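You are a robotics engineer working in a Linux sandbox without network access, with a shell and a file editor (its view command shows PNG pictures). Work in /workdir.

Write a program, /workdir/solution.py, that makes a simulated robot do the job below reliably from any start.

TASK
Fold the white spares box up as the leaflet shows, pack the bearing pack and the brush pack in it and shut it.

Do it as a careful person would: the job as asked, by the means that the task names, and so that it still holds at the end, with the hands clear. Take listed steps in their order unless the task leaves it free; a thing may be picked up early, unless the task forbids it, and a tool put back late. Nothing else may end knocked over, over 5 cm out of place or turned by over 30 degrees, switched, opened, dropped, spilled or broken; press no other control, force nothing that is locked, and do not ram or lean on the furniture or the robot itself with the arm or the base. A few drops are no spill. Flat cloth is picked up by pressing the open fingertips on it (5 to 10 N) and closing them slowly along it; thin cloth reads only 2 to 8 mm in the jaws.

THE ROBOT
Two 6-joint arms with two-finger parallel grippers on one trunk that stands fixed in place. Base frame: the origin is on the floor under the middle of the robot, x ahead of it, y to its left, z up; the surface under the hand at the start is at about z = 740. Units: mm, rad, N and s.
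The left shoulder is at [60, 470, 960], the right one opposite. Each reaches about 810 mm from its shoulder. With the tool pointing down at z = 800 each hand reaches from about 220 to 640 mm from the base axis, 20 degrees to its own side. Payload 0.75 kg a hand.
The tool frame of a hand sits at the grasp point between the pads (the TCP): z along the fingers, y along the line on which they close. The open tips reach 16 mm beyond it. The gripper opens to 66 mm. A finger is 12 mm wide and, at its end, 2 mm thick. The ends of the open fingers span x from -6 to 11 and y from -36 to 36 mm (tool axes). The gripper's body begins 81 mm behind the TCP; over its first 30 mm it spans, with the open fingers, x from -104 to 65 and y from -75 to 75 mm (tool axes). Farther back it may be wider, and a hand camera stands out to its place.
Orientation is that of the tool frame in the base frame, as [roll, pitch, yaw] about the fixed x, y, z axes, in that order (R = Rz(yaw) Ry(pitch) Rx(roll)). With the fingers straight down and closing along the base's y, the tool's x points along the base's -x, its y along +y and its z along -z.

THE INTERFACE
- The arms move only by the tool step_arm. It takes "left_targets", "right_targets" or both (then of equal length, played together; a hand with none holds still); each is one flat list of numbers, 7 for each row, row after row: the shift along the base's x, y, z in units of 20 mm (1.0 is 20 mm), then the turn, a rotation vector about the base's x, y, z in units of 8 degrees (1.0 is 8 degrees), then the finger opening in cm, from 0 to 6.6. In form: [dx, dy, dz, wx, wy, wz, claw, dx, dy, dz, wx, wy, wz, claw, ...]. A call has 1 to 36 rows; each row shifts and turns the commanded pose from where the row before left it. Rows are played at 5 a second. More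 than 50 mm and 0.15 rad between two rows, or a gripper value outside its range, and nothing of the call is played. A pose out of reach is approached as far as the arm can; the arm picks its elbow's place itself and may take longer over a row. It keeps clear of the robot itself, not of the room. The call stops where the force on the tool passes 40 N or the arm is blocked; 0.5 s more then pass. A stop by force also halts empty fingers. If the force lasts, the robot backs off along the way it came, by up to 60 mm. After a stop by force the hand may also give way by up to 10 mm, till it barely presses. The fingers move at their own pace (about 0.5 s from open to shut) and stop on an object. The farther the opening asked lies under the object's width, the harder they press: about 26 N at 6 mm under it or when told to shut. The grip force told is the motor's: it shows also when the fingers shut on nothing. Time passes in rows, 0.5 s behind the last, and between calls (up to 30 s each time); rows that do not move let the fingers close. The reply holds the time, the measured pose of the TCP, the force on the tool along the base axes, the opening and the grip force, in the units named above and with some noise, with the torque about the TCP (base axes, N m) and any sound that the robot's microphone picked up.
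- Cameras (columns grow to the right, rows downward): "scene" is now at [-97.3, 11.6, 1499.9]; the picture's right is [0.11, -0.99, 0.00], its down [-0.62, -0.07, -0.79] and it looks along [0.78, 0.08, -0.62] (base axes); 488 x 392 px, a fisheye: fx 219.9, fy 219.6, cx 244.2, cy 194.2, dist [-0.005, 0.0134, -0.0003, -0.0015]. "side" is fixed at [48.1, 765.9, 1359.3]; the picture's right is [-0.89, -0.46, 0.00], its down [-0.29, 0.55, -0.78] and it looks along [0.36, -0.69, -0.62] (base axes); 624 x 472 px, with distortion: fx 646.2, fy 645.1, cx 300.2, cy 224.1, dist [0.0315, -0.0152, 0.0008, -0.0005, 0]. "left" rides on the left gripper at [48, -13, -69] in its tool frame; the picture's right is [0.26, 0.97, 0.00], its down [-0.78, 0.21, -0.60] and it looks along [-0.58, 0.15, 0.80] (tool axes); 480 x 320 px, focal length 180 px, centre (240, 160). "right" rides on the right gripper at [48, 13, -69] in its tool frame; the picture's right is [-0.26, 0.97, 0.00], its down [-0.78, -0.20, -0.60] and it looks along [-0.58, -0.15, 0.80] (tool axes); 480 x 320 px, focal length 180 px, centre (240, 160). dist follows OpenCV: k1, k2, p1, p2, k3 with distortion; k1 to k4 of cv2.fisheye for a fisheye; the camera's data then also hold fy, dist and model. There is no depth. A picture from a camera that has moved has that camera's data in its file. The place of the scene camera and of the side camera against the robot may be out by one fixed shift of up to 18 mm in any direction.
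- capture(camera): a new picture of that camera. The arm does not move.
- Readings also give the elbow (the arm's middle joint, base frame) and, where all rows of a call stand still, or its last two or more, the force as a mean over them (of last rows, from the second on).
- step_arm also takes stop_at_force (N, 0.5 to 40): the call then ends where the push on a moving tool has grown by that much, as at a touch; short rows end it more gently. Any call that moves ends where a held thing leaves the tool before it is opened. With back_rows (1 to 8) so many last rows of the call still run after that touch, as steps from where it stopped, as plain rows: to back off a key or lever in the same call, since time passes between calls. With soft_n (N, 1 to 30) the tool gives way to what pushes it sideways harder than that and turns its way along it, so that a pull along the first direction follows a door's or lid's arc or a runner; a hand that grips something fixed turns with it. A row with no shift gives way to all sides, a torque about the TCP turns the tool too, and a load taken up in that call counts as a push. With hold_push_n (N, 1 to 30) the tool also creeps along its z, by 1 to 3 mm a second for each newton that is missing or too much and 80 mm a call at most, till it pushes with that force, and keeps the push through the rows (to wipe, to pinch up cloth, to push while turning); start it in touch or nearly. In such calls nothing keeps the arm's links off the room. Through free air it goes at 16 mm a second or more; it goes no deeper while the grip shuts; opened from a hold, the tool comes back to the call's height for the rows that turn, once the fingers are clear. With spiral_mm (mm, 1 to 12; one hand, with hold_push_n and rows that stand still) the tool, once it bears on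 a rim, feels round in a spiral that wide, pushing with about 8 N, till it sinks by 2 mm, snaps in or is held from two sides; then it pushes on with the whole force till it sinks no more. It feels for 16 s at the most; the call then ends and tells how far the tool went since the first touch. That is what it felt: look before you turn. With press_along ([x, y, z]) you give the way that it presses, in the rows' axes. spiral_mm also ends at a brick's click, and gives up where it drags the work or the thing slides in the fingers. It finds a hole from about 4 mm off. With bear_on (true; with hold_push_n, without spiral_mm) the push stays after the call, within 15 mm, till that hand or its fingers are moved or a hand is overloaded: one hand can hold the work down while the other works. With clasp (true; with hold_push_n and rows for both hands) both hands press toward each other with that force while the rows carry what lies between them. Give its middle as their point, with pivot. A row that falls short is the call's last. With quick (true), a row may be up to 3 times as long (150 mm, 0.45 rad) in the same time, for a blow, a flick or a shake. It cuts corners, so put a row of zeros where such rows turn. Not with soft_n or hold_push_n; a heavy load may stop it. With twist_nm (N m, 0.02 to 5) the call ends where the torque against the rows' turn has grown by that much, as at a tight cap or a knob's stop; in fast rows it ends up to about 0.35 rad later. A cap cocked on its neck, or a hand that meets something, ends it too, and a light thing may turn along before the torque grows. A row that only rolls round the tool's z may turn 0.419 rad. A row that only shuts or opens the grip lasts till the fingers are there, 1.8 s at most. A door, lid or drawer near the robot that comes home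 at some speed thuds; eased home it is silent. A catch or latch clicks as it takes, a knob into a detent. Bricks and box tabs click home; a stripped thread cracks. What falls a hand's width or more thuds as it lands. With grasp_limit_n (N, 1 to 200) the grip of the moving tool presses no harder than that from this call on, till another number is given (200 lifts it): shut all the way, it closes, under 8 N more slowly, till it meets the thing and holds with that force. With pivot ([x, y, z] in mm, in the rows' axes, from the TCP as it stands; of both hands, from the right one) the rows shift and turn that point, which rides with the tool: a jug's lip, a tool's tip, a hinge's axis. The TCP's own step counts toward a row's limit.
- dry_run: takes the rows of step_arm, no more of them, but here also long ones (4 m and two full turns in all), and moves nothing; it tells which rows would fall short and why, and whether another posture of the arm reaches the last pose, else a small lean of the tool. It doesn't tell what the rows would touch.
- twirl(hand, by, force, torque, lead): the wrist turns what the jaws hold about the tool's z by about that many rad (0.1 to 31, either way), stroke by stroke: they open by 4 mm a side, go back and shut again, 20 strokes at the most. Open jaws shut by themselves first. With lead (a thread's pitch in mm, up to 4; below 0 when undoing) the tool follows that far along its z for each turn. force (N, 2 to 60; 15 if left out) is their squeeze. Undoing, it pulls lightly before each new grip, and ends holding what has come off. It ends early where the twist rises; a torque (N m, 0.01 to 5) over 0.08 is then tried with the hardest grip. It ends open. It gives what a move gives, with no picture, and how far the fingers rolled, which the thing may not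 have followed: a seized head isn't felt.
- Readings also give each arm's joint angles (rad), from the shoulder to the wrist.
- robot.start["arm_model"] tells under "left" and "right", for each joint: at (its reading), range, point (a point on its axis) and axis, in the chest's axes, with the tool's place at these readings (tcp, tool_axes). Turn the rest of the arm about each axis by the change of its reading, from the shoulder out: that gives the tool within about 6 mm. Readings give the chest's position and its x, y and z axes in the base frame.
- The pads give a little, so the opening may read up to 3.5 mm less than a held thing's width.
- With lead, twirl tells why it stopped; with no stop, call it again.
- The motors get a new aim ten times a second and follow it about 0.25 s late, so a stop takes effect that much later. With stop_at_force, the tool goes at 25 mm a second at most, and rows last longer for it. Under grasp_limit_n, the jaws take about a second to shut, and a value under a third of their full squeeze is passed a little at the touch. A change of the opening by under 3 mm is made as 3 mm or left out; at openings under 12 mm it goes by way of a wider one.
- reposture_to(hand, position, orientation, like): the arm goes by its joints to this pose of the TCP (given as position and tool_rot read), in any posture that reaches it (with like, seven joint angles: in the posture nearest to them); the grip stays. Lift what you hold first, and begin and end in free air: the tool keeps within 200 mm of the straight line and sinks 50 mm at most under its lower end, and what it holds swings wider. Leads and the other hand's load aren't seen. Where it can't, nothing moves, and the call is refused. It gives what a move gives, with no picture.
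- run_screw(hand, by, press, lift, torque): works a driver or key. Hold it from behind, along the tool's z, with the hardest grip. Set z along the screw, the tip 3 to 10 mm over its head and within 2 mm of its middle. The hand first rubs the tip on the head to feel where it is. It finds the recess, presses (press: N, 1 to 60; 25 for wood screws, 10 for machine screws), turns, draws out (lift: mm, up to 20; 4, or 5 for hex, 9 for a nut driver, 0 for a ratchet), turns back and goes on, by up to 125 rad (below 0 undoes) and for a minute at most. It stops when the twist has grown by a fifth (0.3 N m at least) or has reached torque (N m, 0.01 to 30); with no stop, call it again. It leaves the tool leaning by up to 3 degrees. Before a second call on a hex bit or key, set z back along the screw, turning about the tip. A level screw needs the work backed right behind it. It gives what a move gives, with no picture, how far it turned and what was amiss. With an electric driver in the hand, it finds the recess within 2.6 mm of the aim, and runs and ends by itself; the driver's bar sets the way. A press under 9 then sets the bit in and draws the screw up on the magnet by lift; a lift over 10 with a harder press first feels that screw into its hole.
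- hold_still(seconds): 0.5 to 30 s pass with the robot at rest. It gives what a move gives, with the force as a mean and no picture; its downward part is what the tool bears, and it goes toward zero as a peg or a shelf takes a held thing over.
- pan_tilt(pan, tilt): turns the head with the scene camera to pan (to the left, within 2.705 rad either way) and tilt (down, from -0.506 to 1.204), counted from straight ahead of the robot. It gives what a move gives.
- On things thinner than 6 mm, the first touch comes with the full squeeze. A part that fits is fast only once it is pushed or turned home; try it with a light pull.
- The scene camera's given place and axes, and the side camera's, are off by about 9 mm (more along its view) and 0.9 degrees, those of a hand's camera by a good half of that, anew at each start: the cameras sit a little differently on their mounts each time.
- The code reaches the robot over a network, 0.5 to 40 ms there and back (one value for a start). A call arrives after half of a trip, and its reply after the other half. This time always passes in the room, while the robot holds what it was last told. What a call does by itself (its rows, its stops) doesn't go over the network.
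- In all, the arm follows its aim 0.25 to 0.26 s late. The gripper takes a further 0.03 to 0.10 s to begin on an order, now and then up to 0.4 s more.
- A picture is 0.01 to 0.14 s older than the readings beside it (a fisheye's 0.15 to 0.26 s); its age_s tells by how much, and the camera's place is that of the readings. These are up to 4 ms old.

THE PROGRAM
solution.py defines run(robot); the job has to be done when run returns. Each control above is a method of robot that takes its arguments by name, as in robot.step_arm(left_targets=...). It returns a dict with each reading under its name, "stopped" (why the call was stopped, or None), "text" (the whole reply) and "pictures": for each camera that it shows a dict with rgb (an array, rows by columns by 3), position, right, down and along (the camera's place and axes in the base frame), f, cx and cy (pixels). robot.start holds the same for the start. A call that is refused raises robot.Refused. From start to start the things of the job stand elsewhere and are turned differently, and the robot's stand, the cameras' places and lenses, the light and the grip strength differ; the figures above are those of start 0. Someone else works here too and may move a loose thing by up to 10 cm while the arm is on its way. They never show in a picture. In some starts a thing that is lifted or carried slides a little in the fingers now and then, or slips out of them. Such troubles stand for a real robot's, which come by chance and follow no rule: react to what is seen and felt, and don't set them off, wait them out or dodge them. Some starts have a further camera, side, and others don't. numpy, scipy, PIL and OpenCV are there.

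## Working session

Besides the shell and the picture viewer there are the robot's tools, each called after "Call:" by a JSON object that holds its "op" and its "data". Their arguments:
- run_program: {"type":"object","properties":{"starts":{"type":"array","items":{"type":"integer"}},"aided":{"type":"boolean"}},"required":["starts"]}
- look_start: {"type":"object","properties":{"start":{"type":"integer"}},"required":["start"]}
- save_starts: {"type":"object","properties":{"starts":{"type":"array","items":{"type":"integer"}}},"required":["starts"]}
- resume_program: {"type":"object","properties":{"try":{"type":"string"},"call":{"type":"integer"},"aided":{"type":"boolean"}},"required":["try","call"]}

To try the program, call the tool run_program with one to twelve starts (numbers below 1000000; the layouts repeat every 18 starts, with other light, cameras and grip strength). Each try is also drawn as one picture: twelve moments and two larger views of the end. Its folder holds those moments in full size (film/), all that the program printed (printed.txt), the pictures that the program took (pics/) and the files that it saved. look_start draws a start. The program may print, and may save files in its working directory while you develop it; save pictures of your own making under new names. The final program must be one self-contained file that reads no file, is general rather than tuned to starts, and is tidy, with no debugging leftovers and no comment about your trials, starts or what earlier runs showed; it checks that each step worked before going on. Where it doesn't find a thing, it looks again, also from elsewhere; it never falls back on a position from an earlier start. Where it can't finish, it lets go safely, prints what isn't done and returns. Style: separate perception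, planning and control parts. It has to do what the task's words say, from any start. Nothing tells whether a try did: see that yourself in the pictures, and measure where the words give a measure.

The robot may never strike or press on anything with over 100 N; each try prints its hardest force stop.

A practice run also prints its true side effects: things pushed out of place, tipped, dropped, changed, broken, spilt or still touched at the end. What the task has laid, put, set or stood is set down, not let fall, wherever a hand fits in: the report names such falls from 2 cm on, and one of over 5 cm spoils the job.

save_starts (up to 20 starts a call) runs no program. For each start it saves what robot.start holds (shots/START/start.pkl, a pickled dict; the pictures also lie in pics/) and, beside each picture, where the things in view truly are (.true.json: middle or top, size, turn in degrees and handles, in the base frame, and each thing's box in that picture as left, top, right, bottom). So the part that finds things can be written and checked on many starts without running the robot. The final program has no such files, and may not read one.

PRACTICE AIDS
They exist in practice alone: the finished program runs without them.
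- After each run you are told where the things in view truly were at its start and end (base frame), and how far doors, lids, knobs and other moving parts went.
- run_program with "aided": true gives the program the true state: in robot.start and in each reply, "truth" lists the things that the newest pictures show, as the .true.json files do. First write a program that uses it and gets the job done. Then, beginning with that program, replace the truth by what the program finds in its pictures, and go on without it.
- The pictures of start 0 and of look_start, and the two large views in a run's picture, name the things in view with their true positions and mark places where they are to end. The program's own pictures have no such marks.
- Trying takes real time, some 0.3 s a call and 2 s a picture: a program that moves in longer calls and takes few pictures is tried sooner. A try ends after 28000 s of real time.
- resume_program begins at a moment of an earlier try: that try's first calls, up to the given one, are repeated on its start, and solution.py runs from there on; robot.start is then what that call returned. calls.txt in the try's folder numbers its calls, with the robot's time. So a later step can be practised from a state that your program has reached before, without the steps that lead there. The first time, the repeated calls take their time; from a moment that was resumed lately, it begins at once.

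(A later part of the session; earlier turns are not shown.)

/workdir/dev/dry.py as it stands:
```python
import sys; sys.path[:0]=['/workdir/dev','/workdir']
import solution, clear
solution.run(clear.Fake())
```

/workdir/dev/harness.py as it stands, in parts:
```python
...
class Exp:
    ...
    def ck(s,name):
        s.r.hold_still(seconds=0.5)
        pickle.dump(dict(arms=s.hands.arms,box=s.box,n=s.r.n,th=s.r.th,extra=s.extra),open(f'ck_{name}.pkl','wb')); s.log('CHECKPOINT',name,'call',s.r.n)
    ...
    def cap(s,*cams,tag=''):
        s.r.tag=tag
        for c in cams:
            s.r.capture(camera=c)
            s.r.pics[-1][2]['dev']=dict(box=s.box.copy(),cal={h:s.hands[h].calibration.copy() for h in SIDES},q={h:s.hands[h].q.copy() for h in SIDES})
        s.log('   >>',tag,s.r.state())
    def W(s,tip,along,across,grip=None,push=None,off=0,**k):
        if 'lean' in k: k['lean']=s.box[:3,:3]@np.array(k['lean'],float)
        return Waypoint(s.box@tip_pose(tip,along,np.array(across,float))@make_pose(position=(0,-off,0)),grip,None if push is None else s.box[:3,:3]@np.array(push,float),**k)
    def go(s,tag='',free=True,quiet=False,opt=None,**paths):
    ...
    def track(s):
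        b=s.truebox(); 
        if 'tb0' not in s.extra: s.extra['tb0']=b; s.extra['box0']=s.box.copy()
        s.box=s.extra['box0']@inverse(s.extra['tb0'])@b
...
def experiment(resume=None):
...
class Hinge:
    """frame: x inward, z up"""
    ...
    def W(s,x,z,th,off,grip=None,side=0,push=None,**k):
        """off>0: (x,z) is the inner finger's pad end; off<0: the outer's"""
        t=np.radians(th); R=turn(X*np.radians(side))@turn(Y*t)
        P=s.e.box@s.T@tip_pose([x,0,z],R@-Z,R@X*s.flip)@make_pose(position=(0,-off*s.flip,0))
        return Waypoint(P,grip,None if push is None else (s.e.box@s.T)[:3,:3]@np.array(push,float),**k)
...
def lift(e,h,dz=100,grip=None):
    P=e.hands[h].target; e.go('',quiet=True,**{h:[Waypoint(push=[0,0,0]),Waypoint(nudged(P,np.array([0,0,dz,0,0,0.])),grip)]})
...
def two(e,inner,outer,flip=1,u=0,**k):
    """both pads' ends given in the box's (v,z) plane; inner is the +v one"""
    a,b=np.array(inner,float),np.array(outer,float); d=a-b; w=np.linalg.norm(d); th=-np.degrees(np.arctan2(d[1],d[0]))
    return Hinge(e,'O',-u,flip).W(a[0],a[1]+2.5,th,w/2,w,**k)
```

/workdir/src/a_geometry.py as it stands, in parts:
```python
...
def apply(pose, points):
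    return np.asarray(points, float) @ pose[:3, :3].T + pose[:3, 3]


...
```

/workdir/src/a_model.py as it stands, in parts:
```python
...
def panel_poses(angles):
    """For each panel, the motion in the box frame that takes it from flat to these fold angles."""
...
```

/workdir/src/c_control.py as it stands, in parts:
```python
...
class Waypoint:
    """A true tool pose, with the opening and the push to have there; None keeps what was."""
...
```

Call:
{"op": "resume_program", "data": {"try": "runs/021_start7", "call": 206, "aided": true}}

```text
start 7: the program ran to its end; ended at 461 s after 28 calls; force stops 0; side effects: spares box is still touched; picture: runs/022_start7/film.png
truly, at the start (base frame, mm): white spares box middle [476.0, 82.0, 741.0], turned 12.0 degrees; bearing pack middle [326.0, -228.0, 748.0], turned 3.0 degrees; white spares box inside top [475.0, 83.0, 743.0], turned 12.0 degrees; brush pack middle [459.0, -205.0, 748.0], turned 6.0 degrees; white spares box left front ear middle [392.0, -46.0, 741.0], turned to -0.0 degrees (shut 90.0, open 0.0); white spares box left back ear middle [346.0, 164.0, 741.0], turned to 0.0 degrees (shut 90.0, open 0.0); white spares box inner wall middle [512.0, -85.0, 741.0], turned to -0.0 degrees (shut 90.0, open 0.0); white spares box left side middle [369.0, 59.0, 741.0], turned to -0.0 degrees (shut 90.0, open 0.0); white spares box wall top middle [506.0, -55.0, 741.0], turned to -0.0 degrees (shut 90.0, open 0.0); white spares box front wall middle [499.0, -25.0, 741.0], turned to -0.0 degrees (shut 90.0, open 0.0); white spares box left lid wing middle [334.0, 273.0, 741.0], turned to 0.0 degrees (shut 90.0, open 0.0); white spares box back wall middle [453.0, 189.0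, 741.0], turned to -0.0 degrees (shut 90.0, open 0.0); white spares box lid middle [430.0, 290.0, 741.0], turned to 0.0 degrees (shut 90.0, open 0.0); white spares box right front ear middle [605.0, 0.0, 741.0], turned to -0.0 degrees (shut 90.0, open 0.0); white spares box right back ear middle [559.0, 210.0, 741.0], turned to 0.0 degrees (shut 90.0, open 0.0); white spares box right side middle [582.0, 105.0, 741.0], turned to -0.0 degrees (shut 90.0, open 0.0)
truly, at the end (base frame, mm): white spares box middle [403.0, 31.0, 741.0], turned 0.0 degrees; bearing pack middle [311.0, -375.0, 748.0], turned 0.0 degrees; white spares box inside top [403.0, 33.0, 743.0], turned 0.0 degrees; brush pack middle [452.0, -373.0, 748.0], turned 0.0 degrees; white spares box back wall middle [403.0, 140.0, 741.0], turned to 0.2 degrees (shut 90.0, open 0.0); white spares box right back ear middle [460.0, 109.0, 774.0], turned to 89.6 degrees (shut 90.0, open 0.0); white spares box left back ear middle [345.0, 110.0, 774.0], turned to 88.9 degrees (shut 90.0, open 0.0); white spares box right side middle [489.0, 31.0, 769.0], turned to 79.8 degrees (shut 90.0, open 0.0); white spares box left side middle [316.0, 31.0, 769.0], turned to 79.3 degrees (shut 90.0, open 0.0); white spares box right front ear middle [460.0, -48.0, 774.0], turned to 89.0 degrees (shut 90.0, open 0.0); white spares box left front ear middle [345.0, -47.0, 774.0], turned to 89.2 degrees (shut 90.0, open 0.0); white spares box inner wall middle [403.0, -127.0, 764.0], turned to 57.8 degrees (shut 90.0, open 0.0); white spares box front wall middle [403.0, -78.0, 742.0], turned to -0.0 degrees (shut 90.0, open 0.0); white spares box lid middle [403.0, 244.0, 742.0], turned to -0.2 degrees (shut 90.0,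 open 0.0); white spares box wall top middle [403.0, -109.0, 742.0], turned to -0.2 degrees (shut 90.0, open 0.0); white spares box right lid wing middle [501.0, 248.0, 742.0], turned to 0.6 degrees (shut 90.0, open 0.0)
truly, parts that move: white spares box left front ear turns from 90 (shut) to 0 (open) degrees: -0 at the start, -0.7 to 150.8 on the way, 89.2 at the end; white spares box left back ear turns from 90 (shut) to 0 (open) degrees: 0 at the start, -0.4 to 150 on the way, 88.9 at the end; white spares box inner wall turns from 90 (shut) to 0 (open) degrees: -0 at the start, -0 to 115.9 on the way, 57.8 at the end; white spares box left side turns from 90 (shut) to 0 (open) degrees: -0 at the start, -0 to 89.9 on the way, 79.3 at the end; white spares box wall top turns from 90 (shut) to 0 (open) degrees: -0 at the start, -0.2 to 13.1 on the way, -0.2 at the end; white spares box front wall turns from 90 (shut) to 0 (open) degrees: -0 at the start, -0.2 to 11.3 on the way, -0 at the end; white spares box left lid wing turns from 90 (shut) to 0 (open) degrees: 0 at the start, 0 to 0.1 on the way, 0.1 at the end; white spares box back wall turns from 90 (shut) to 0 (open) degrees: -0 at the start, -1.6 to 1.3 on the way, 0.2 at the end
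```

```bash
cd /workdir && cat runs/022_start7/log.txt | sed -e 's/LB=[0-9]* //; s/RB=[0-9]* //; s/RW=1//' | grep -v '>>' | cut -c1-170
```

```text
#207 h: r tip[   4.9 -214.1   99.4] lag[4.9 0.9 9.4] F[-4.5 -2.4  0.7] w0.0/26N |  LF=89 I=22 L=79 T=1 RF=89 R=80 
#208 h: r tip[   0.2 -213.2   44.4] lag[0.2 1.8 4.4] F[ 2.  -0.1  1.4] w0.0/26N |  LF=89 I=22 L=79 T=1 RF=89 R=80 
#209 h: r tip[   0.6 -208.    10.3] lag[ 0.6 -1.   2.3] F[-3.6 -2.4  1. ] w0.0/26N |  LF=89 I=22 L=79 T=1 RF=89 R=80 
#210 a: r tip[   1.  -181.    41.4] lag[ 1.  -1.   0.9] F[-1.3 -1.4 -3.3] w0.0/26N |  LF=89 I=31 L=79 T=5 F=9 RF=89 R=80 
#211 b: r tip[   1.4 -157.8   55.9] lag[ 1.4 -1.8  1.4] F[-2.9 -3.1 -2.5] w0.0/26N |  LF=89 I=53 L=79 T=12 F=9 RF=89 R=80 
#212 c: r tip[   3.8 -134.    51.6] lag[ 3.8 -4.  -0.9] F[-3.9 -6.7  2.4] w0.0/26N |  LF=89 I=82 L=79 T=13 F=11 RF=89 R=80 
#213 d: r tip[   3.7 -108.3   48.1] lag[ 3.7 -3.3 -0.4] F[-3.4 -5.4  1.3] w0.0/26N |  LF=89 I=116 L=79 T=11 F=11 RF=89 R=80 
#214 s1: r tip[  0.4 -84.8  48.5] lag[ 0.4 -0.8  0. ] F[-4.6 -4.2  1.3] w0.0/26N |  LF=89 I=58 L=79 RF=89 R=80 
#216 s2: r tip[  0.3 -84.1  81.9] lag[ 0.3 -0.1  1.4] F[-1.6 -1.  -3.7] w0.0/26N |  LF=89 I=58 L=79 RF=89 R=80 
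#217 s3: r tip[ -0.  -69.5  78.9] lag[-0.  -1.5  0.4] F[-3.2 -5.1  0.4] w0.0/26N |  LF=89 I=58 L=79 RF=89 R=80 
#219 s4: r tip[  0.5 -72.2  58.2] lag[ 0.5 -1.2 -1.3] F[-0.9 -0.5  1.6] w40.9/0N |  LF=89 I=58 L=79 RF=89 R=80 
#220 s5: r tip[  0.5 -65.7  51.3] lag[ 0.5 -0.2  1.8] F[-4.8 -5.3  1.6] w38.1/0N |  LF=89 I=58 L=79 RF=89 R=80 
#222 s6: r tip[  1.1 -66.3  39.2] lag[1.1 0.2 1.2] F[-4.5 -6.4  1.4] w35.0/0N |  LF=89 I=58 L=79 RF=89 R=80 
#223 s7: r tip[  1.6 -70.6  30.6] lag[ 1.6 -0.1  2.1] F[-5.8 -7.4  1. ] w25.5/0N |  LF=89 I=58 L=79 RF=89 R=80 
#225 s8: r tip[  1.4 -76.2  23.3] lag[ 1.4 -0.7  0.8] F[ 5.4  7.8 -1.4] w14.6/0N |  LF=89 I=58 L=79 RF=89 R=80 
#226 k: r tip[  1.2 -78.8  23.5] lag[ 1.2 -0.8  1. ] F[ 5.3  7.8 -1.7] w0.0/26N |  LF=89 I=58 L=79 RF=89 R=80 
#229 rel: r tip[  1.2 -79.5  26.5] lag[ 1.2 -1.5  2. ] F[ 6.   7.4 -2.6] w40.3/0N |  LF=89 I=58 L=79 RF=89 R=80 
#234 CHECKPOINT rolled call 234
```

```bash
cd /workdir && cat > solution.py <<'EOF'
import sys; sys.path.insert(0,'/workdir/dev')
from harness import *
@experiment(('021','front'))
def run(e):
    O=Hinge(e,'O',0,1); G=lambda t,p,free=False,**k:e.go(t,free=free,right=p,**k)
    Q=lambda v,z,th,**k:O.W(v,z+1.5,th,-33,66,speed=8,**k)
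    G('h',Q(-215,90,-45,by_joints=True),True); G('h',Q(-215,30,-45),True); G('h',Q(-210,10,-45),True); G('h',Q(-200,6,-45),True)
    G('a',[Q(-165,5,-45),Q(-150,12,-45)]); G('b',Q(-138,22,-45)); G('c',Q(-122,36,-42)); G('d',Q(-102,44,-38)); G('e',Q(-84,45,-33)); e.r.hold_still(seconds=5)
    G('r1',[Q(-102,44,-33),Q(-130,45,-33)]); G('r2',Q(-175,115,-33),True)
    P=lambda v,z,th,w=0,**k:O.W(v,z+2.5,th,w/2,w,speed=6,**k)
    G('h',P(-160,100,-33,rows=3),True); G('h',P(-140,42,-33),True)
    G('s0',P(-105,44,-33)); G('s1',P(-84,46,-33))
    G('s2',P(-84,78,-33)); G('s3',P(-68,76,-33)); e.cap('side',tag='s3')
    T=lambda a,b,**k:two(e,a,b,speed=4,**k)
    G('s4',T((-54,68),(-88,46),rows=8)); G('s5',T((-48,53),(-83,41))); e.cap('side',tag='s5'); G('s6',T((-50,38),(-83,33)))
    G('s7',T((-58,26),(-83,26))); e.cap('side',tag='s7'); G('s8',T((-68,20),(-83,20)))
    G('k',[T((-77,20),(-79,20)),Waypoint(grip=0),Waypoint(rows=4)],opt=dict(grasp_limit_n=200)); e.cap('side','left',tag='k')
    G('rel',T((-58,22),(-98,22),rows=5)); lift(e,'right',90); e.cap('side','left','right',tag='end'); e.ck('rolled')
EOF
python3 dev/dry.py
```

```text
(no output)
```

Call:
{"op": "resume_program", "data": {"try": "runs/021_start7", "call": 206, "aided": true}}

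```text
start 7: the program ran to its end; ended at 481 s after 35 calls; force stops 0; side effects: spares box is still touched; picture: runs/023_start7/film.png
truly, at the start (base frame, mm): white spares box middle [476.0, 82.0, 741.0], turned 12.0 degrees; bearing pack middle [326.0, -228.0, 748.0], turned 3.0 degrees; white spares box inside top [475.0, 83.0, 743.0], turned 12.0 degrees; brush pack middle [459.0, -205.0, 748.0], turned 6.0 degrees; white spares box left front ear middle [392.0, -46.0, 741.0], turned to -0.0 degrees (shut 90.0, open 0.0); white spares box left back ear middle [346.0, 164.0, 741.0], turned to 0.0 degrees (shut 90.0, open 0.0); white spares box inner wall middle [512.0, -85.0, 741.0], turned to -0.0 degrees (shut 90.0, open 0.0); white spares box left side middle [369.0, 59.0, 741.0], turned to -0.0 degrees (shut 90.0, open 0.0); white spares box wall top middle [506.0, -55.0, 741.0], turned to -0.0 degrees (shut 90.0, open 0.0); white spares box front wall middle [499.0, -25.0, 741.0], turned to -0.0 degrees (shut 90.0, open 0.0); white spares box left lid wing middle [334.0, 273.0, 741.0], turned to 0.0 degrees (shut 90.0, open 0.0); white spares box back wall middle [453.0, 189.0, 741.0], turned to -0.0 degrees (shut 90.0, open 0.0); white spares box lid middle [430.0, 290.0, 741.0], turned to 0.0 degrees (shut 90.0, open 0.0); white spares box right front ear middle [605.0, 0.0, 741.0], turned to -0.0 degrees (shut 90.0, open 0.0); white spares box right back ear middle [559.0, 210.0, 741.0], turned to 0.0 degrees (shut 90.0, open 0.0); white spares box right side middle [582.0, 105.0, 741.0], turned to -0.0 degrees (shut 90.0, open 0.0)
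truly, at the end (base frame, mm): white spares box middle [404.0, 32.0, 741.0], turned 0.0 degrees; bearing pack middle [311.0, -375.0, 748.0], turned 0.0 degrees; white spares box inside top [404.0, 33.0, 743.0], turned 0.0 degrees; brush pack middle [452.0, -373.0, 748.0], turned 0.0 degrees; white spares box back wall middle [404.0, 141.0, 742.0], turned to 0.4 degrees (shut 90.0, open 0.0); white spares box right back ear middle [461.0, 110.0, 774.0], turned to 89.6 degrees (shut 90.0, open 0.0); white spares box inner wall middle [405.0, -76.0, 818.0], turned to 40.4 degrees (shut 90.0, open 0.0); white spares box left back ear middle [346.0, 110.0, 774.0], turned to 88.9 degrees (shut 90.0, open 0.0); white spares box wall top middle [405.0, -84.0, 789.0], turned to 14.3 degrees (shut 90.0, open 0.0); white spares box right side middle [491.0, 32.0, 769.0], turned to 79.3 degrees (shut 90.0, open 0.0); white spares box front wall middle [405.0, -66.0, 764.0], turned to 54.0 degrees (shut 90.0, open 0.0); white spares box left side middle [317.0, 31.0, 769.0], turned to 79.3 degrees (shut 90.0, open 0.0); white spares box left front ear middle [347.0, -49.0, 774.0], turned to 86.4 degrees (shut 90.0, open 0.0); white spares box right front ear middle [462.0, -48.0, 774.0], turned to 86.4 degrees (shut 90.0, open 0.0); white spares box lid middle [403.0, 245.0, 742.0], turned to -0.5 degrees (shut 90.0, open 0.0); white spares box right lid wing middle [501.0, 249.0, 742.0], turned to 0.6 degrees (shut 90.0, open 0.0)
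truly, parts that move: white spares box left front ear turns from 90 (shut) to 0 (open) degrees: -0 at the start, -0 to 122.6 on the way, 86.4 at the end; white spares box left back ear turns from 90 (shut) to 0 (open) degrees: 0 at the start, 0 to 89 on the way, 88.9 at the end; white spares box inner wall turns from 90 (shut) to 0 (open) degrees: -0 at the start, -0 to 75.1 on the way, 40.4 at the end; white spares box left side turns from 90 (shut) to 0 (open) degrees: -0 at the start, -0 to 80 on the way, 79.3 at the end; white spares box wall top turns from 90 (shut) to 0 (open) degrees: -0 at the start, -0 to 32.5 on the way, 14.3 at the end; white spares box front wall turns from 90 (shut) to 0 (open) degrees: -0 at the start, -0 to 95.3 on the way, 54 at the end; white spares box left lid wing turns from 90 (shut) to 0 (open) degrees: 0 at the start, 0 to 0.1 on the way, 0.1 at the end; white spares box back wall turns from 90 (shut) to 0 (open) degrees: -0 at the start, -0 to 0.4 on the way, 0.4 at the end
```

```bash
cd /workdir && cat > dev/lg.sh <<'EOF'
#!/bin/bash
# lg.sh run [drop-regex]
cat /workdir/runs/$1*/log.txt | sed -E -e "s/ (${2:-XX})=-?[0-9]+//g" -e 's/ +/ /g; s/\[ /[/g; s/ \]/]/g' | grep -v '>>' | cut -c1-200
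EOF
chmod +x dev/lg.sh; dev/lg.sh 023 'LB|RB|RW'
```

```text
#207 h: r tip[3.8 -191.3 124.3] lag[3.8 0.4 9.5] F[-4.3 -2.3 0.7] w64.1/0N | LF=89 I=22 L=79 T=1 RF=89 R=80
#208 h: r tip[-0.1 -190.5 58.4] lag[-0.1 1.2 3.5] F[-0.6 -0.7 1.9] w64.1/0N | LF=89 I=22 L=79 T=1 RF=89 R=80
#209 h: r tip[3. -187.2 36.8] lag[3. -0.5 2.] F[-3.7 -2.7 2.1] w64.1/0N | LF=89 I=22 L=79 T=1 RF=89 R=80
#210 h: r tip[0.7 -177.4 30.9] lag[0.7 -0.7 0.1] F[-4.2 -2.4 2.9] w64.1/0N | LF=89 I=22 L=79 T=1 RF=89 R=80
#211 a: r tip[1.2 -128.1 36.5] lag[1.2 -1.4 -0.3] F[-3. -3.6 -2.4] w64.4/1N | LF=89 I=28 L=79 T=4 F=8 RF=89 R=80
#212 b: r tip[2.7 -119.9 44.] lag[2.7 -5.2 -2.8] F[-1.2 -6.5 -4.] w64.7/2N | LF=89 I=24 L=79 T=4 F=18 RF=89 R=80
#213 c: r tip[3.1 -100.5 59.4] lag[3.1 -3. -0.2] F[-0.1 -4.5 -3.5] w64.4/2N | LF=89 I=23 L=79 T=3 F=42 RF=89 R=80
#214 d: r tip[2.9 -77.7 66.5] lag[2.9 -1.7 0.7] F[-3.9 -7.5 1.6] w64.4/1N | LF=89 I=23 L=79 T=1 F=67 RF=89 R=80
#215 e: r tip[2.8 -58.7 66.6] lag[2.8 -2.3 2.2] F[-3.4 -6.9 1.9] w64.1/1N | LF=89 I=23 L=79 T=1 F=88 RF=89 R=80
#217 r1: r tip[-0. -100.2 66.3] lag[-0. 2.1 1.8] F[5.2 3.2 -2.3] w64.1/0N | LF=89 I=23 L=79 T=1 F=49 RF=89 R=80
#218 r2: r tip[-2.1 -145.6 136.5] lag[-2.1 1.7 2.] F[4.7 3.6 -2.] w64.1/0N | LF=89 I=23 L=79 T=1 F=49 RF=89 R=80
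#219 h: r tip[-0.2 -159.9 101.2] lag[-0.2 0.1 -1.3] F[1.4 0.7 2.2] w0.0/26N | LF=89 I=23 L=79 T=1 F=49 RF=89 R=80
#220 h: r tip[0.7 -140.1 44.6] lag[0.7 -0.1 0.1] F[-3.3 -2.4 2.4] w0.0/26N | LF=89 I=23 L=79 T=1 F=49 RF=89 R=80
#221 s0: r tip[2.2 -106.4 48.4] lag[2.2 -1.4 1.9] F[-4.2 -5.5 2.3] w0.0/26N | LF=89 I=23 L=79 T=1 F=67 RF=89 R=80
#221 CLEAR s1 body-I=18
#222 s1: r tip[1.2 -86.9 49.8] lag[1.2 -2.9 1.3] F[-4.2 -6. 1.6] w0.0/26N | LF=89 I=23 L=79 T=1 F=88 RF=89 R=80
#223 s2: r tip[0.5 -85. 83.6] lag[0.5 -1. 3.1] F[-0.9 -0.9 -2.4] w0.0/25N | LF=89 I=23 L=79 T=1 F=84 RF=89 R=80
#224 s3: r tip[-0.4 -70.8 79.6] lag[-0.4 -2.8 1.1] F[-5.8 -6.5 2.] w0.0/26N | LF=95 I=29 L=79 T=5 F=91 RF=95 R=80
#226 s4: r tip[0.7 -70.2 66.8] lag[0.7 0.8 7.3] F[1.1 0.7 6.3] w41.2/2N | LF=104 I=47 L=79 T=12 F=93 RF=104 R=79
#227 s5: r tip[1.4 -65.8 57.] lag[1.4 -0.3 7.5] F[-6. -7.7 5.] w38.4/0N | LF=109 I=74 L=79 T=15 F=94 RF=110 R=79
#229 s6: r tip[2.1 -63.3 59.4] lag[2.1 3.2 21.4] F[-11.5 -14.4 17.1] w33.6/0N | LF=109 I=72 L=79 T=18 F=94 RF=112 R=79
#230 s7: r tip[2.8 -63.1 61.5] lag[2.8 7.4 33.] F[-13.1 -14. 23.3] w29.1/13N | LF=109 I=75 L=80 T=16 F=94 RF=112 R=80
#232 s8: r tip[5.6 -67.4 62.4] lag[5.6 8.1 39.9] F[-5.6 -5.8 19.4] w18.8/13N | LF=111 I=72 L=80 T=19 F=94 RF=115 R=80
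#233 k: r tip[8.5 -69.4 63.9] lag[8.5 8.6 41.4] F[-0.9 -0.6 21.1] w0.0/26N | LF=123 I=52 L=79 T=32 F=95 RF=129 R=79
#236 rel: r tip[8.7 -66.5 65.8] lag[8.7 11.5 41.3] F[0.7 2.6 18.5] w39.2/0N | LF=87 I=66 L=79 T=30 F=81 RF=88 R=79
#241 CHECKPOINT rolled call 241
```

```bash
cd /workdir && cat >> dev/harness.py <<'EOF'
def clamp(e,h,u=-81.5,v=45,lean=25,force=12,flip=1):
    al=[0,-np.tan(np.radians(lean)),-1]
    S=lambda z,du=0,**k:e.W(np.array([u+du,v,28])-np.array(al)*(z-28),al,[flip,0,0],**k); g=lambda t,p,**k:e.go(t,**{h:p},**k); d=np.sign(u)*4
    g('h',S(110,d,by_joints=True,grip=45),quiet=True); g('h',S(60,d),quiet=True); g('h',S(28,d),quiet=True)
    g('grip',[S(28,grip=0),S(28,rows=3)],opt=dict(grasp_limit_n=200),free=False,quiet=True)
    g('press',S(28,push=[0,0,-force],rows=2),free=False)
def unclamp(e,h):
    e.go('',quiet=True,free=False,**{h:[Waypoint(push=[0,0,0]),Waypoint(grip=40,rows=3)]}); lift(e,h,80)
def front_up(e):
    O=Hinge(e,'O',0,1); G=lambda t,p,free=False,**k:e.go(t,free=free,right=p,**k)
    Q=lambda v,z,th,**k:O.W(v,z+1.5,th,-33,66,speed=8,**k); k=dict(quiet=True)
    G('h',Q(-215,90,-45,by_joints=True),True,**k); G('h',Q(-215,30,-45),True,**k); G('h',Q(-210,10,-45),True,**k); G('h',Q(-200,6,-45),True,**k)
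    G('up',[Q(-165,5,-45),Q(-150,12,-45),Q(-138,22,-45),Q(-122,36,-42),Q(-102,44,-38),Q(-84,45,-33)]); e.r.hold_still(seconds=5)
    G('r1',[Q(-102,44,-33),Q(-130,45,-33)],**k); G('r2',Q(-175,115,-33),True)
def onwall(F,T,I,d):
    return apply(panel_poses({'front wall':F,'wall top':T,'inner wall':I})['inner wall'],[0,-143.4-d,0])[1:]
EOF
cat > solution.py <<'EOF'
import sys; sys.path.insert(0,'/workdir/dev')
from harness import *
@experiment(('021','front'))
def run(e):
    lift(e,'left'); clamp(e,'left'); e.track(); front_up(e); e.ck('frontup')
    O=Hinge(e,'O',0,1); G=lambda t,p,free=False,**k:e.go(t,free=free,right=p,**k)
    P=lambda p,th,w,dv=0,**k:O.W(p[0]+dv,p[1]+2.5,th,w/2,w,speed=5,**k)
    G('h',P(onwall(50,0,23,32),-20,40,-25),True)
    G('a',[P(onwall(50,0,23,32),-20,40,-8),P(onwall(70,3,28,32),-20,40,-2)]); G('b',P(onwall(88,8,38,32),-20,40,-2))
    G('c',P(onwall(88,12,60,32),-20,42,-2)); G('d',P(onwall(88,13,80,32),-18,40,-1)); G('e',P(onwall(88,14,95,32),-14,37)); e.cap('side',tag='e')
    G('f',P(onwall(88,15,110,32),-10,32));G('g',P(onwall(89,40,110,32),0,23)); e.cap('side',tag='g')
    G('h',P(onwall(90,70,95,32),0,17))
    G('k',[P((-77,22),0,2),Waypoint(grip=0),Waypoint(rows=4)],opt=dict(grasp_limit_n=200)); e.cap('side','left',tag='k')
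    G('rel',P((-58,24),0,40,rows=5)); lift(e,'right',90); e.cap('side','left','right',tag='end'); e.ck('rolled')
EOF
python3 dev/dry.py
```

```text
(no output)
```

Call:
{"op": "resume_program", "data": {"try": "runs/021_start7", "call": 206, "aided": true}}

```text
start 7: the program ran to its end; ended at 490 s after 35 calls; force stops 0; side effects: spares box left side is still touched; picture: runs/024_start7/film.png
truly, at the start (base frame, mm): white spares box middle [476.0, 82.0, 741.0], turned 12.0 degrees; bearing pack middle [326.0, -228.0, 748.0], turned 3.0 degrees; white spares box inside top [475.0, 83.0, 743.0], turned 12.0 degrees; brush pack middle [459.0, -205.0, 748.0], turned 6.0 degrees; white spares box left front ear middle [392.0, -46.0, 741.0], turned to -0.0 degrees (shut 90.0, open 0.0); white spares box left back ear middle [346.0, 164.0, 741.0], turned to 0.0 degrees (shut 90.0, open 0.0); white spares box inner wall middle [512.0, -85.0, 741.0], turned to -0.0 degrees (shut 90.0, open 0.0); white spares box left side middle [369.0, 59.0, 741.0], turned to -0.0 degrees (shut 90.0, open 0.0); white spares box wall top middle [506.0, -55.0, 741.0], turned to -0.0 degrees (shut 90.0, open 0.0); white spares box front wall middle [499.0, -25.0, 741.0], turned to -0.0 degrees (shut 90.0, open 0.0); white spares box left lid wing middle [334.0, 273.0, 741.0], turned to 0.0 degrees (shut 90.0, open 0.0); white spares box back wall middle [453.0, 189.0, 741.0], turned to -0.0 degrees (shut 90.0, open 0.0); white spares box lid middle [430.0, 290.0, 741.0], turned to 0.0 degrees (shut 90.0, open 0.0); white spares box right front ear middle [605.0, 0.0, 741.0], turned to -0.0 degrees (shut 90.0, open 0.0); white spares box right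 back ear middle [559.0, 210.0, 741.0], turned to 0.0 degrees (shut 90.0, open 0.0); white spares box right side middle [582.0, 105.0, 741.0], turned to -0.0 degrees (shut 90.0, open 0.0)
truly, at the end (base frame, mm): white spares box middle [407.0, 33.0, 741.0], turned 1.0 degrees; bearing pack middle [311.0, -375.0, 748.0], turned 0.0 degrees; white spares box inside top [407.0, 34.0, 743.0], turned 1.0 degrees; brush pack middle [452.0, -373.0, 748.0], turned 0.0 degrees; white spares box left back ear middle [353.0, 113.0, 769.0], turned to 84.2 degrees (shut 90.0, open 0.0); white spares box left side middle [325.0, 31.0, 769.0], turned to 90.0 degrees (shut 90.0, open 0.0); white spares box inner wall middle [409.0, -73.0, 813.0], turned to 69.0 degrees (shut 90.0, open 0.0); white spares box back wall middle [404.0, 142.0, 742.0], turned to 0.2 degrees (shut 90.0, open 0.0); white spares box front wall middle [409.0, -66.0, 763.0], turned to 51.7 degrees (shut 90.0, open 0.0); white spares box left front ear middle [356.0, -47.0, 769.0], turned to 89.4 degrees (shut 90.0, open 0.0); white spares box right front ear middle [466.0, -45.0, 774.0], turned to 88.6 degrees (shut 90.0, open 0.0); white spares box right back ear middle [462.0, 112.0, 774.0], turned to 89.5 degrees (shut 90.0, open 0.0); white spares box right side middle [493.0, 34.0, 769.0], turned to 79.8 degrees (shut 90.0, open 0.0); white spares box left lid wing middle [304.0, 247.0, 742.0], turned to 0.2 degrees (shut 90.0, open 0.0); white spares box lid middle [402.0, 246.0, 742.0], turned to -0.2 degrees (shut 90.0, open 0.0); white spares box right lid wing middle [501.0, 251.0, 742.0], turned to 0.6 degrees (shut 90.0, open 0.0)
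truly, parts that move: white spares box left front ear turns from 90 (shut) to 0 (open) degrees: -0 at the start, -0 to 93.1 on the way, 89.4 at the end; white spares box left back ear turns from 90 (shut) to 0 (open) degrees: 0 at the start, 0 to 89 on the way, 84.2 at the end; white spares box inner wall turns from 90 (shut) to 0 (open) degrees: -0 at the start, -0 to 121.1 on the way, 69 at the end; white spares box left side turns from 90 (shut) to 0 (open) degrees: -0 at the start, -0 to 90.2 on the way, 90 at the end; white spares box wall top turns from 90 (shut) to 0 (open) degrees: -0 at the start, -0 to 14.1 on the way, 1.5 at the end; white spares box front wall turns from 90 (shut) to 0 (open) degrees: -0 at the start, -0 to 90.5 on the way, 51.7 at the end; white spares box left lid wing turns from 90 (shut) to 0 (open) degrees: 0 at the start, 0 to 0.2 on the way, 0.2 at the end; white spares box back wall turns from 90 (shut) to 0 (open) degrees: -0 at the start, -0.1 to 0.2 on the way, 0.2 at the end
```

```bash
cd /workdir && dev/lg.sh 024 'LB|RB|RW'
```

```text
#212 press: l tip[-81.5 43.5 27.8] lag[-0. -1.5 -0.2] F[-1.6 1.9 17.2] w1.7/33N | LF=89 I=22 L=90 T=1 RF=89 R=80
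#217 up: r tip[3.4 -58.8 65.8] lag[3.4 -2.5 1.4] F[-4.2 -7.3 2.3] w64.1/1N | LF=89 I=23 L=90 T=1 F=84 RF=89 R=80
#220 r2: r tip[-0.9 -145.5 136.5] lag[-0.9 1.8 2.] F[4.7 2.5 -1.4] w63.8/0N | LF=89 I=23 L=90 T=1 F=47 RF=89 R=80
#221 CHECKPOINT frontup call 221
#222 h: r tip[0.8 -174.3 74.9] lag[0.8 1.5 0.2] F[-3.7 -3.4 1.] w38.9/0N | LF=89 I=23 L=90 T=1 F=47 RF=89 R=80
#223 a: r tip[-0.8 -119.8 87.] lag[-0.8 -1.3 0.] F[-5.6 -4.4 0.6] w38.9/0N | LF=89 I=25 L=90 T=2 F=69 RF=89 R=80
#224 b: r tip[0.3 -84.4 83.8] lag[0.3 -1.9 0.9] F[-5. -5.8 1.] w38.9/0N | LF=90 I=28 L=90 T=4 F=90 RF=90 R=80
#225 c: r tip[0.5 -74.4 74.8] lag[0.5 0.1 4.] F[-3.8 -4.9 5.] w41.7/1N | LF=90 I=44 L=90 T=11 F=90 RF=91 R=80
#226 d: r tip[0.2 -67.9 66.] lag[0.2 2.3 5.7] F[-5.7 -5.4 5.] w38.9/1N | LF=90 I=61 L=90 T=14 F=90 RF=92 R=80
#227 e: r tip[0.2 -66.2 59.6] lag[0.2 2.9 6.5] F[-5.8 -4.1 4.8] w36.4/1N | LF=90 I=77 L=90 T=14 F=90 RF=91 R=80
#229 f: r tip[0.2 -66.6 55.1] lag[0.2 3.5 8.5] F[-5. -4.7 5.6] w32.5/1N | LF=90 I=92 L=90 T=12 F=89 RF=90 R=80
#230 g: r tip[0.3 -67. 54.5] lag[0.3 5.2 16.9] F[-7.8 -9.1 12.3] w26.9/13N | LF=91 I=103 L=90 T=8 F=90 RF=91 R=80
#232 h: r tip[0.6 -68. 54.2] lag[0.6 6.2 23.4] F[-7.5 -7.4 26.3] w24.1/23N | LF=93 I=108 L=90 T=6 F=90 RF=91 R=81
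#233 k: r tip[1.9 -71.5 54.] lag[1.9 6.5 29.5] F[-7.9 -9.2 26.7] w15.7/33N | LF=93 I=121 L=90 T=6 F=90 RF=90 R=84
#236 rel: r tip[2.1 -71.9 47.6] lag[2.1 6.1 21.1] F[1.7 3.8 2.1] w39.8/1N | LF=90 I=116 L=90 T=7 F=90 RF=90 R=83
#241 CHECKPOINT rolled call 241
```

```bash
cd /workdir && grep -E "\b[LR]=1[3-9][0-9]" runs/0*/log.txt | sed -E 's/ +/ /g; s/runs\///; s/_start7\/log.txt//' | cut -c1-170 | head -30; grep -h -A3 -E "\b[LR]=1[4-9][0-9]" runs/0*/log.txt | sed -E 's/ +/ /g' | cut -c1-150 | tail -20
```

```text
014:#61 a140: l tip[-21.7 50.7 32.1] lag[-2.2 -4.3 2.4] F[-9.5 8.3 6.9] w66.1/0N | LF=-3 LB=-3 L=137
014:#63 >> 140 box [434.0, 92.0, 741.0] yaw 10.0 tilt 0 | LF=-4 LB=-4 L=137
014:#65 a165: l tip[-17. 49.7 25.7] lag[-5.8 -5.3 10.7] F[-15.4 15.8 23.6] w66.1/1N | LF=-25 LB=-25 L=147
014:#67 >> 165 box [435.0, 91.0, 741.0] yaw 9.0 tilt 0 | LF=-26 LB=-26 L=147
015:#63 a130: l tip[-26.3 52.6 31.9] lag[-2.7 -2.4 -1.5] F[-6.6 5.3 2.7] w66.1/0N | L=132
015:#65 a130: l tip[-26.3 54.2 31.8] lag[-2.8 -0.8 -1.7] F[-7.4 6. 3.6] w66.1/0N | L=132
015:#68 a130: l tip[-25.4 55. 32.4] lag[-1.9 -0. -1.1] F[-6.4 5.6 3. ] w66.1/0N | L=132
015:#71 a130: l tip[-25.2 54.5 33.4] lag[-1.7 -0.5 -0. ] F[-6.9 5.2 3.7] w66.1/0N | L=131
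015:#74 a130: l tip[-25. 53.8 32.7] lag[-1.5 -1.2 -0.8] F[-6.2 4.6 3. ] w66.1/0N | L=131
018:#73 over: l tip[-25.8 58.7 31.7] lag[-3.3 -3.3 -0.9] F[-6.2 3.9 4. ] w65.8/2N | L=132 R=14
018:#99 push: r tip[-80.2 -33.8 32. ] lag[-1.7 -0.5 -3. ] F[-5.8 -9.2 3.7] w64.1/0N | LF=-4 LB=-4 I=1 L=138 T=1 R=63
018:#100 pinch: r tip[-72.2 -31.8 29.2] lag[-3.7 -1.5 -5.8] F[-6.2 -6.6 2.4] w32.2/0N | LF=-1 LB=-1 I=1 L=132 T=1 R=63
018:#122 push: l tip[-79.2 35.2 30.3] lag[-0.7 1.9 -4.7] F[-5.4 7.9 4.5] w63.8/0N | LF=-1 LB=-1 I=1 L=135 T=1 RF=-2 R=51
019:#120 insist: l tip[22.9 62. 32.3] lag[ 0.5 0. -0.3] F[-0.8 5.1 3.3] w66.1/0N | L=79 R=134
#65 a165: l tip[-17. 49.7 25.7] lag[-5.8 -5.3 10.7] F[-15.4 15.8 23.6] w66.1/1N | LF=-25 LB=-25 L=147
#67 >> 165 box [435.0, 91.0, 741.0] yaw 9.0 tilt 0 | LF=-26 LB=-26 L=147
#68 rel: l tip[-67. 50.6 41.6] lag[ 4.1 -4.4 2.5] F[ 4.7 -4.5 -2.2] w66.1/0N | LF=-16 LB=-16 L=80
#71 >> rel box [435.0, 91.0, 741.0] yaw 9.0 tilt 0 | LF=-16 LB=-16 L=80
```

```bash
cd /workdir && cat > solution.py <<'EOF'
import sys; sys.path.insert(0,'/workdir/dev')
from harness import *
@experiment(('024','frontup'))
def run(e):
    O=Hinge(e,'O',0,1); G=lambda t,p,free=False,**k:e.go(t,free=free,right=p,**k)
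    P=lambda p,th,w,dv=0,**k:O.W(p[0]+dv,p[1]+2.5,th,w/2,w,speed=5,**k)
    d=42
    G('h',P(onwall(50,0,23,d),-20,60,-25),True)
    G('a',[P(onwall(50,0,23,d),-20,60,-8),P(onwall(70,3,28,d),-20,60,-2)]); G('b',P(onwall(86,8,38,d),-20,60,-2))
    G('c',P(onwall(86,12,60,d),-20,60,-2)); G('d',P(onwall(86,13,80,d),-18,60,-1)); G('e',P(onwall(86,14,95,d),-14,58,push=[0,0,-3]))
    G('f',P(onwall(86,15,110,d),-10,52)); G('f2',P(onwall(86,15,110,d),-10,52,push=[-2,0,-7])); G('f3',P(onwall(86,20,120,d),-6,46,push=[-3,0,-10])); e.cap('side',tag='f')
    G('g',P(onwall(88,30,120,d),0,38,push=[0,0,-10])); G('g2',Waypoint(rows=10)); e.cap('side',tag='g')
    G('h',P(onwall(90,50,110,d),0,26,push=[0,0,-6])); G('i',P(onwall(90,70,100,d),0,18,push=[0,0,-2]))
    G('k',[P((-77,18),0,2,push=[0,0,0]),Waypoint(grip=0),Waypoint(rows=4)],opt=dict(grasp_limit_n=200)); e.cap('side','left',tag='k')
    G('rel',P((-58,24),0,40,rows=5)); lift(e,'right',90); e.cap('side','left','right',tag='end'); e.ck('rolled')
EOF
python3 dev/dry.py
```

```text
   CLEAR i body-I=16
   CLEAR k body-I=18
```

Call:
{"op": "resume_program", "data": {"try": "runs/024_start7", "call": 221, "aided": true}}

```text
start 7: the program ran to its end; ended at 490 s after 24 calls; force stops 0; side effects: spares box left side is still touched; picture: runs/025_start7/film.png
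truly, at the start (base frame, mm): white spares box middle [476.0, 82.0, 741.0], turned 12.0 degrees; bearing pack middle [326.0, -228.0, 748.0], turned 3.0 degrees; white spares box inside top [475.0, 83.0, 743.0], turned 12.0 degrees; brush pack middle [459.0, -205.0, 748.0], turned 6.0 degrees; white spares box left front ear middle [392.0, -46.0, 741.0], turned to -0.0 degrees (shut 90.0, open 0.0); white spares box left back ear middle [346.0, 164.0, 741.0], turned to 0.0 degrees (shut 90.0, open 0.0); white spares box inner wall middle [512.0, -85.0, 741.0], turned to -0.0 degrees (shut 90.0, open 0.0); white spares box left side middle [369.0, 59.0, 741.0], turned to -0.0 degrees (shut 90.0, open 0.0); white spares box wall top middle [506.0, -55.0, 741.0], turned to -0.0 degrees (shut 90.0, open 0.0); white spares box front wall middle [499.0, -25.0, 741.0], turned to -0.0 degrees (shut 90.0, open 0.0); white spares box left lid wing middle [334.0, 273.0, 741.0], turned to 0.0 degrees (shut 90.0, open 0.0); white spares box back wall middle [453.0, 189.0, 741.0], turned to -0.0 degrees (shut 90.0, open 0.0); white spares box lid middle [430.0, 290.0, 741.0], turned to 0.0 degrees (shut 90.0, open 0.0); white spares box right front ear middle [605.0, 0.0, 741.0], turned to -0.0 degrees (shut 90.0, open 0.0); white spares box right back ear middle [559.0, 210.0, 741.0], turned to 0.0 degrees (shut 90.0, open 0.0); white spares box right side middle [582.0, 105.0, 741.0], turned to -0.0 degrees (shut 90.0, open 0.0)
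truly, at the end (base frame, mm): white spares box middle [405.0, 30.0, 741.0], turned 0.0 degrees; bearing pack middle [311.0, -375.0, 748.0], turned 0.0 degrees; white spares box inside top [405.0, 32.0, 743.0], turned 0.0 degrees; brush pack middle [452.0, -373.0, 748.0], turned 0.0 degrees; white spares box left back ear middle [353.0, 111.0, 769.0], turned to 84.2 degrees (shut 90.0, open 0.0); white spares box left side middle [324.0, 30.0, 769.0], turned to 89.6 degrees (shut 90.0, open 0.0); white spares box inner wall middle [405.0, -64.0, 806.0], turned to 70.2 degrees (shut 90.0, open 0.0); white spares box wall top middle [405.0, -86.0, 788.0], turned to 26.4 degrees (shut 90.0, open 0.0); white spares box back wall middle [406.0, 139.0, 742.0], turned to 0.2 degrees (shut 90.0, open 0.0); white spares box front wall middle [405.0, -69.0, 763.0], turned to 51.7 degrees (shut 90.0, open 0.0); white spares box left front ear middle [353.0, -48.0, 769.0], turned to 89.4 degrees (shut 90.0, open 0.0); white spares box right front ear middle [463.0, -49.0, 774.0], turned to 88.0 degrees (shut 90.0, open 0.0); white spares box right back ear middle [463.0, 108.0, 774.0], turned to 89.4 degrees (shut 90.0, open 0.0); white spares box right side middle [492.0, 30.0, 769.0], turned to 79.8 degrees (shut 90.0, open 0.0); white spares box left lid wing middle [307.0, 247.0, 742.0], turned to 0.2 degrees (shut 90.0, open 0.0); white spares box lid middle [406.0, 243.0, 742.0], turned to -0.1 degrees (shut 90.0, open 0.0)
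truly, parts that move: white spares box left front ear turns from 90 (shut) to 0 (open) degrees: -0 at the start, -0 to 90 on the way, 89.4 at the end; white spares box left back ear turns from 90 (shut) to 0 (open) degrees: 0 at the start, 0 to 89 on the way, 84.2 at the end; white spares box inner wall turns from 90 (shut) to 0 (open) degrees: -0 at the start, -0 to 122.2 on the way, 70.2 at the end; white spares box left side turns from 90 (shut) to 0 (open) degrees: -0 at the start, -0 to 90.2 on the way, 89.6 at the end; white spares box wall top turns from 90 (shut) to 0 (open) degrees: -0 at the start, -0 to 56.9 on the way, 26.4 at the end; white spares box front wall turns from 90 (shut) to 0 (open) degrees: -0 at the start, -0 to 90.5 on the way, 51.7 at the end; white spares box left lid wing turns from 90 (shut) to 0 (open) degrees: 0 at the start, 0 to 0.2 on the way, 0.2 at the end; white spares box back wall turns from 90 (shut) to 0 (open) degrees: -0 at the start, -0.1 to 0.2 on the way, 0.2 at the end
```

```bash
cd /workdir && dev/lg.sh 025 'LB|RB|RW'
```

```text
#222 h: r tip[-1. -187.4 80.] lag[-1. 0.8 -0.8] F[1.4 0.3 3.1] w60.8/0N | LF=89 I=23 L=90 T=1 F=47 RF=89 R=80
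#223 a: r tip[0.7 -127. 93.4] lag[0.7 -1. 0.1] F[-5.1 -4.2 -0.4] w60.8/0N | LF=89 I=26 L=90 T=2 F=70 RF=89 R=80
#224 b: r tip[1.5 -90.2 88.8] lag[1.5 -2. 1.3] F[-5.1 -6. 0.7] w60.8/0N | LF=90 I=29 L=90 T=4 F=88 RF=89 R=80
#225 c: r tip[2.2 -77.2 77.3] lag[2.2 -0.9 4.9] F[-4.8 -5.3 3.5] w60.8/0N | LF=90 I=43 L=90 T=10 F=90 RF=91 R=80
#226 d: r tip[1.9 -70.5 65.7] lag[1.9 1.4 7.3] F[-4.1 -4.8 4.7] w61.0/1N | LF=90 I=60 L=90 T=13 F=90 RF=92 R=80
#227 e: r tip[1.7 -71.7 52.2] lag[1.7 -0.2 3.1] F[-3.6 -3.9 4.] w58.2/1N | LF=90 I=89 L=90 T=12 F=87 RF=89 R=80
#228 f: r tip[1.8 -67.9 50.3] lag[1.8 5.1 9.7] F[-3.8 -3.7 8.9] w52.1/1N | LF=90 I=96 L=90 T=9 F=90 RF=92 R=80
#229 f2: r tip[1.7 -70.6 43.2] lag[1.7 2.4 2.6] F[1.7 3.8 7.9] w52.1/1N | LF=90 I=106 L=90 T=10 F=90 RF=90 R=82
#230 f3: r tip[0.9 -71.1 41.2] lag[0.9 5.2 7.4] F[-3.8 0.5 14.4] w47.6/4N | LF=90 I=109 L=90 T=14 F=90 RF=90 R=82
#232 g: r tip[-0.3 -69.3 41.1] lag[-0.3 6.6 11.] F[-4.5 -3.3 17.7] w37.8/1N | LF=90 I=110 L=90 T=18 F=90 RF=90 R=83
#233 g2: r tip[-1.1 -72.7 30.8] lag[-1.1 3.2 0.7] F[0.5 -0.1 8.6] w38.1/2N | LF=90 I=113 L=90 T=30 F=89 RF=90 R=85
#235 h: r tip[-2.8 -71.7 26.8] lag[-2.8 2.1 2.4] F[-6.3 -7. 10.2] w26.6/4N | LF=90 I=116 L=90 T=35 F=90 RF=90 R=86
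#236 i: r tip[-1.3 -74.6 24.2] lag[-1.3 0.9 4.] F[-0. 1. 7.9] w19.3/13N | LF=90 I=121 L=90 T=41 F=90 RF=90 R=86
#237 k: r tip[0.1 -78.7 23.1] lag[0.1 -0.7 2.6] F[3.5 5.4 -2.8] w8.4/22N | LF=90 I=122 L=90 T=57 F=90 RF=90 R=88
#240 rel: r tip[-0.7 -79.5 26.4] lag[-0.7 -1.5 -0.1] F[-0.3 1.6 -3.6] w40.6/1N | LF=90 I=112 L=90 T=43 F=89 RF=90 R=88
#245 CHECKPOINT rolled call 245
```

```bash
cd /workdir && cat > solution.py <<'EOF'
import sys; sys.path.insert(0,'/workdir/dev')
from harness import *
@experiment(('024','frontup'))
def run(e):
    O=Hinge(e,'O',0,1); G=lambda t,p,free=False,**k:e.go(t,free=free,right=p,**k)
    P=lambda p,th,w,dv=0,**k:O.W(p[0]+dv,p[1]+2.5,th,w/2,w,speed=5,**k); k=dict(quiet=True)
    d=42
    G('h',P(onwall(50,0,23,d),-20,60,-25),True,**k)
    G('a',[P(onwall(50,0,23,d),-20,60,-8),P(onwall(70,3,28,d),-20,60,-2),P(onwall(86,8,38,d),-20,60,-2),P(onwall(86,12,60,d),-20,60,-2),P(onwall(86,13,80,d),-18,60,-1),P(onwall(86,14,95,d),-14,58,push=[0,0,-3])])
    G('f',[P(onwall(86,15,110,d),-10,52,push=[-2,0,-7]),P(onwall(86,20,120,d),-6,46,push=[-3,0,-10])])
    G('g',[P(onwall(88,30,120,d),0,38,push=[0,0,-10]),Waypoint(rows=10)])
    G('h',P(onwall(90,50,110,d),0,26,push=[0,0,-6])); G('i',P((-68,26),0,18,push=[0,0,-2]))
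    G('k',[P((-77,28),0,2,push=[0,0,0]),Waypoint(grip=0),Waypoint(rows=4)],opt=dict(grasp_limit_n=200)); e.ck('pinched')
    G('wait',Waypoint(rows=15))
    for f in (10,18,26,32): G(f'drag{f}',[Waypoint(push=[0,0,-f],rows=3),Waypoint(rows=6)])
    G('un',Waypoint(push=[0,0,0],rows=3)); e.cap('side','left',tag='k')
    G('rel',P((-58,24),0,40,rows=5)); lift(e,'right',90); e.cap('side','left','right',tag='end'); e.ck('rolled')
EOF
python3 dev/dry.py
```

```text
(no output)
```

Call:
{"op": "resume_program", "data": {"try": "runs/024_start7", "call": 221, "aided": true}}

```text
start 7: the program ran to its end; ended at 502 s after 22 calls; force stops 0; side effects: spares box left side is still touched; picture: runs/026_start7/film.png
truly, at the start (base frame, mm): white spares box middle [476.0, 82.0, 741.0], turned 12.0 degrees; bearing pack middle [326.0, -228.0, 748.0], turned 3.0 degrees; white spares box inside top [475.0, 83.0, 743.0], turned 12.0 degrees; brush pack middle [459.0, -205.0, 748.0], turned 6.0 degrees; white spares box left front ear middle [392.0, -46.0, 741.0], turned to -0.0 degrees (shut 90.0, open 0.0); white spares box left back ear middle [346.0, 164.0, 741.0], turned to 0.0 degrees (shut 90.0, open 0.0); white spares box inner wall middle [512.0, -85.0, 741.0], turned to -0.0 degrees (shut 90.0, open 0.0); white spares box left side middle [369.0, 59.0, 741.0], turned to -0.0 degrees (shut 90.0, open 0.0); white spares box wall top middle [506.0, -55.0, 741.0], turned to -0.0 degrees (shut 90.0, open 0.0); white spares box front wall middle [499.0, -25.0, 741.0], turned to -0.0 degrees (shut 90.0, open 0.0); white spares box left lid wing middle [334.0, 273.0, 741.0], turned to 0.0 degrees (shut 90.0, open 0.0); white spares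 box back wall middle [453.0, 189.0, 741.0], turned to -0.0 degrees (shut 90.0, open 0.0); white spares box lid middle [430.0, 290.0, 741.0], turned to 0.0 degrees (shut 90.0, open 0.0); white spares box right front ear middle [605.0, 0.0, 741.0], turned to -0.0 degrees (shut 90.0, open 0.0); white spares box right back ear middle [559.0, 210.0, 741.0], turned to 0.0 degrees (shut 90.0, open 0.0); white spares box right side middle [582.0, 105.0, 741.0], turned to -0.0 degrees (shut 90.0, open 0.0)
truly, at the end (base frame, mm): white spares box middle [405.0, 30.0, 741.0], turned 0.0 degrees; bearing pack middle [311.0, -375.0, 748.0], turned 0.0 degrees; white spares box inside top [405.0, 32.0, 743.0], turned 0.0 degrees; brush pack middle [452.0, -373.0, 748.0], turned 0.0 degrees; white spares box left back ear middle [353.0, 111.0, 769.0], turned to 84.2 degrees (shut 90.0, open 0.0); white spares box left side middle [324.0, 30.0, 769.0], turned to 89.6 degrees (shut 90.0, open 0.0); white spares box inner wall middle [405.0, -61.0, 802.0], turned to 70.9 degrees (shut 90.0, open 0.0); white spares box wall top middle [405.0, -86.0, 788.0], turned to 34.2 degrees (shut 90.0, open 0.0); white spares box back wall middle [406.0, 139.0, 742.0], turned to 0.2 degrees (shut 90.0, open 0.0); white spares box front wall middle [405.0, -69.0, 763.0], turned to 52.1 degrees (shut 90.0, open 0.0); white spares box right front ear middle [463.0, -50.0, 774.0], turned to 87.5 degrees (shut 90.0, open 0.0); white spares box left front ear middle [353.0, -49.0, 769.0], turned to 89.4 degrees (shut 90.0, open 0.0); white spares box right back ear middle [463.0, 108.0, 774.0], turned to 89.4 degrees (shut 90.0, open 0.0); white spares box right side middle [492.0, 30.0, 769.0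], turned to 79.8 degrees (shut 90.0, open 0.0); white spares box left lid wing middle [308.0, 247.0, 742.0], turned to 0.2 degrees (shut 90.0, open 0.0); white spares box lid middle [406.0, 243.0, 742.0], turned to -0.2 degrees (shut 90.0, open 0.0)
truly, parts that move: white spares box left front ear turns from 90 (shut) to 0 (open) degrees: -0 at the start, -0 to 90 on the way, 89.4 at the end; white spares box left back ear turns from 90 (shut) to 0 (open) degrees: 0 at the start, 0 to 84.2 on the way, 84.2 at the end; white spares box inner wall turns from 90 (shut) to 0 (open) degrees: -0 at the start, -0 to 123.2 on the way, 70.9 at the end; white spares box left side turns from 90 (shut) to 0 (open) degrees: -0 at the start, -0 to 90.1 on the way, 89.6 at the end; white spares box wall top turns from 90 (shut) to 0 (open) degrees: -0 at the start, -0 to 60.6 on the way, 34.2 at the end; white spares box front wall turns from 90 (shut) to 0 (open) degrees: -0 at the start, -0 to 90.6 on the way, 52.1 at the end; white spares box left lid wing turns from 90 (shut) to 0 (open) degrees: 0 at the start, 0 to 0.2 on the way, 0.2 at the end; white spares box back wall turns from 90 (shut) to 0 (open) degrees: -0 at the start, -0 to 0.6 on the way, 0.2 at the end
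```

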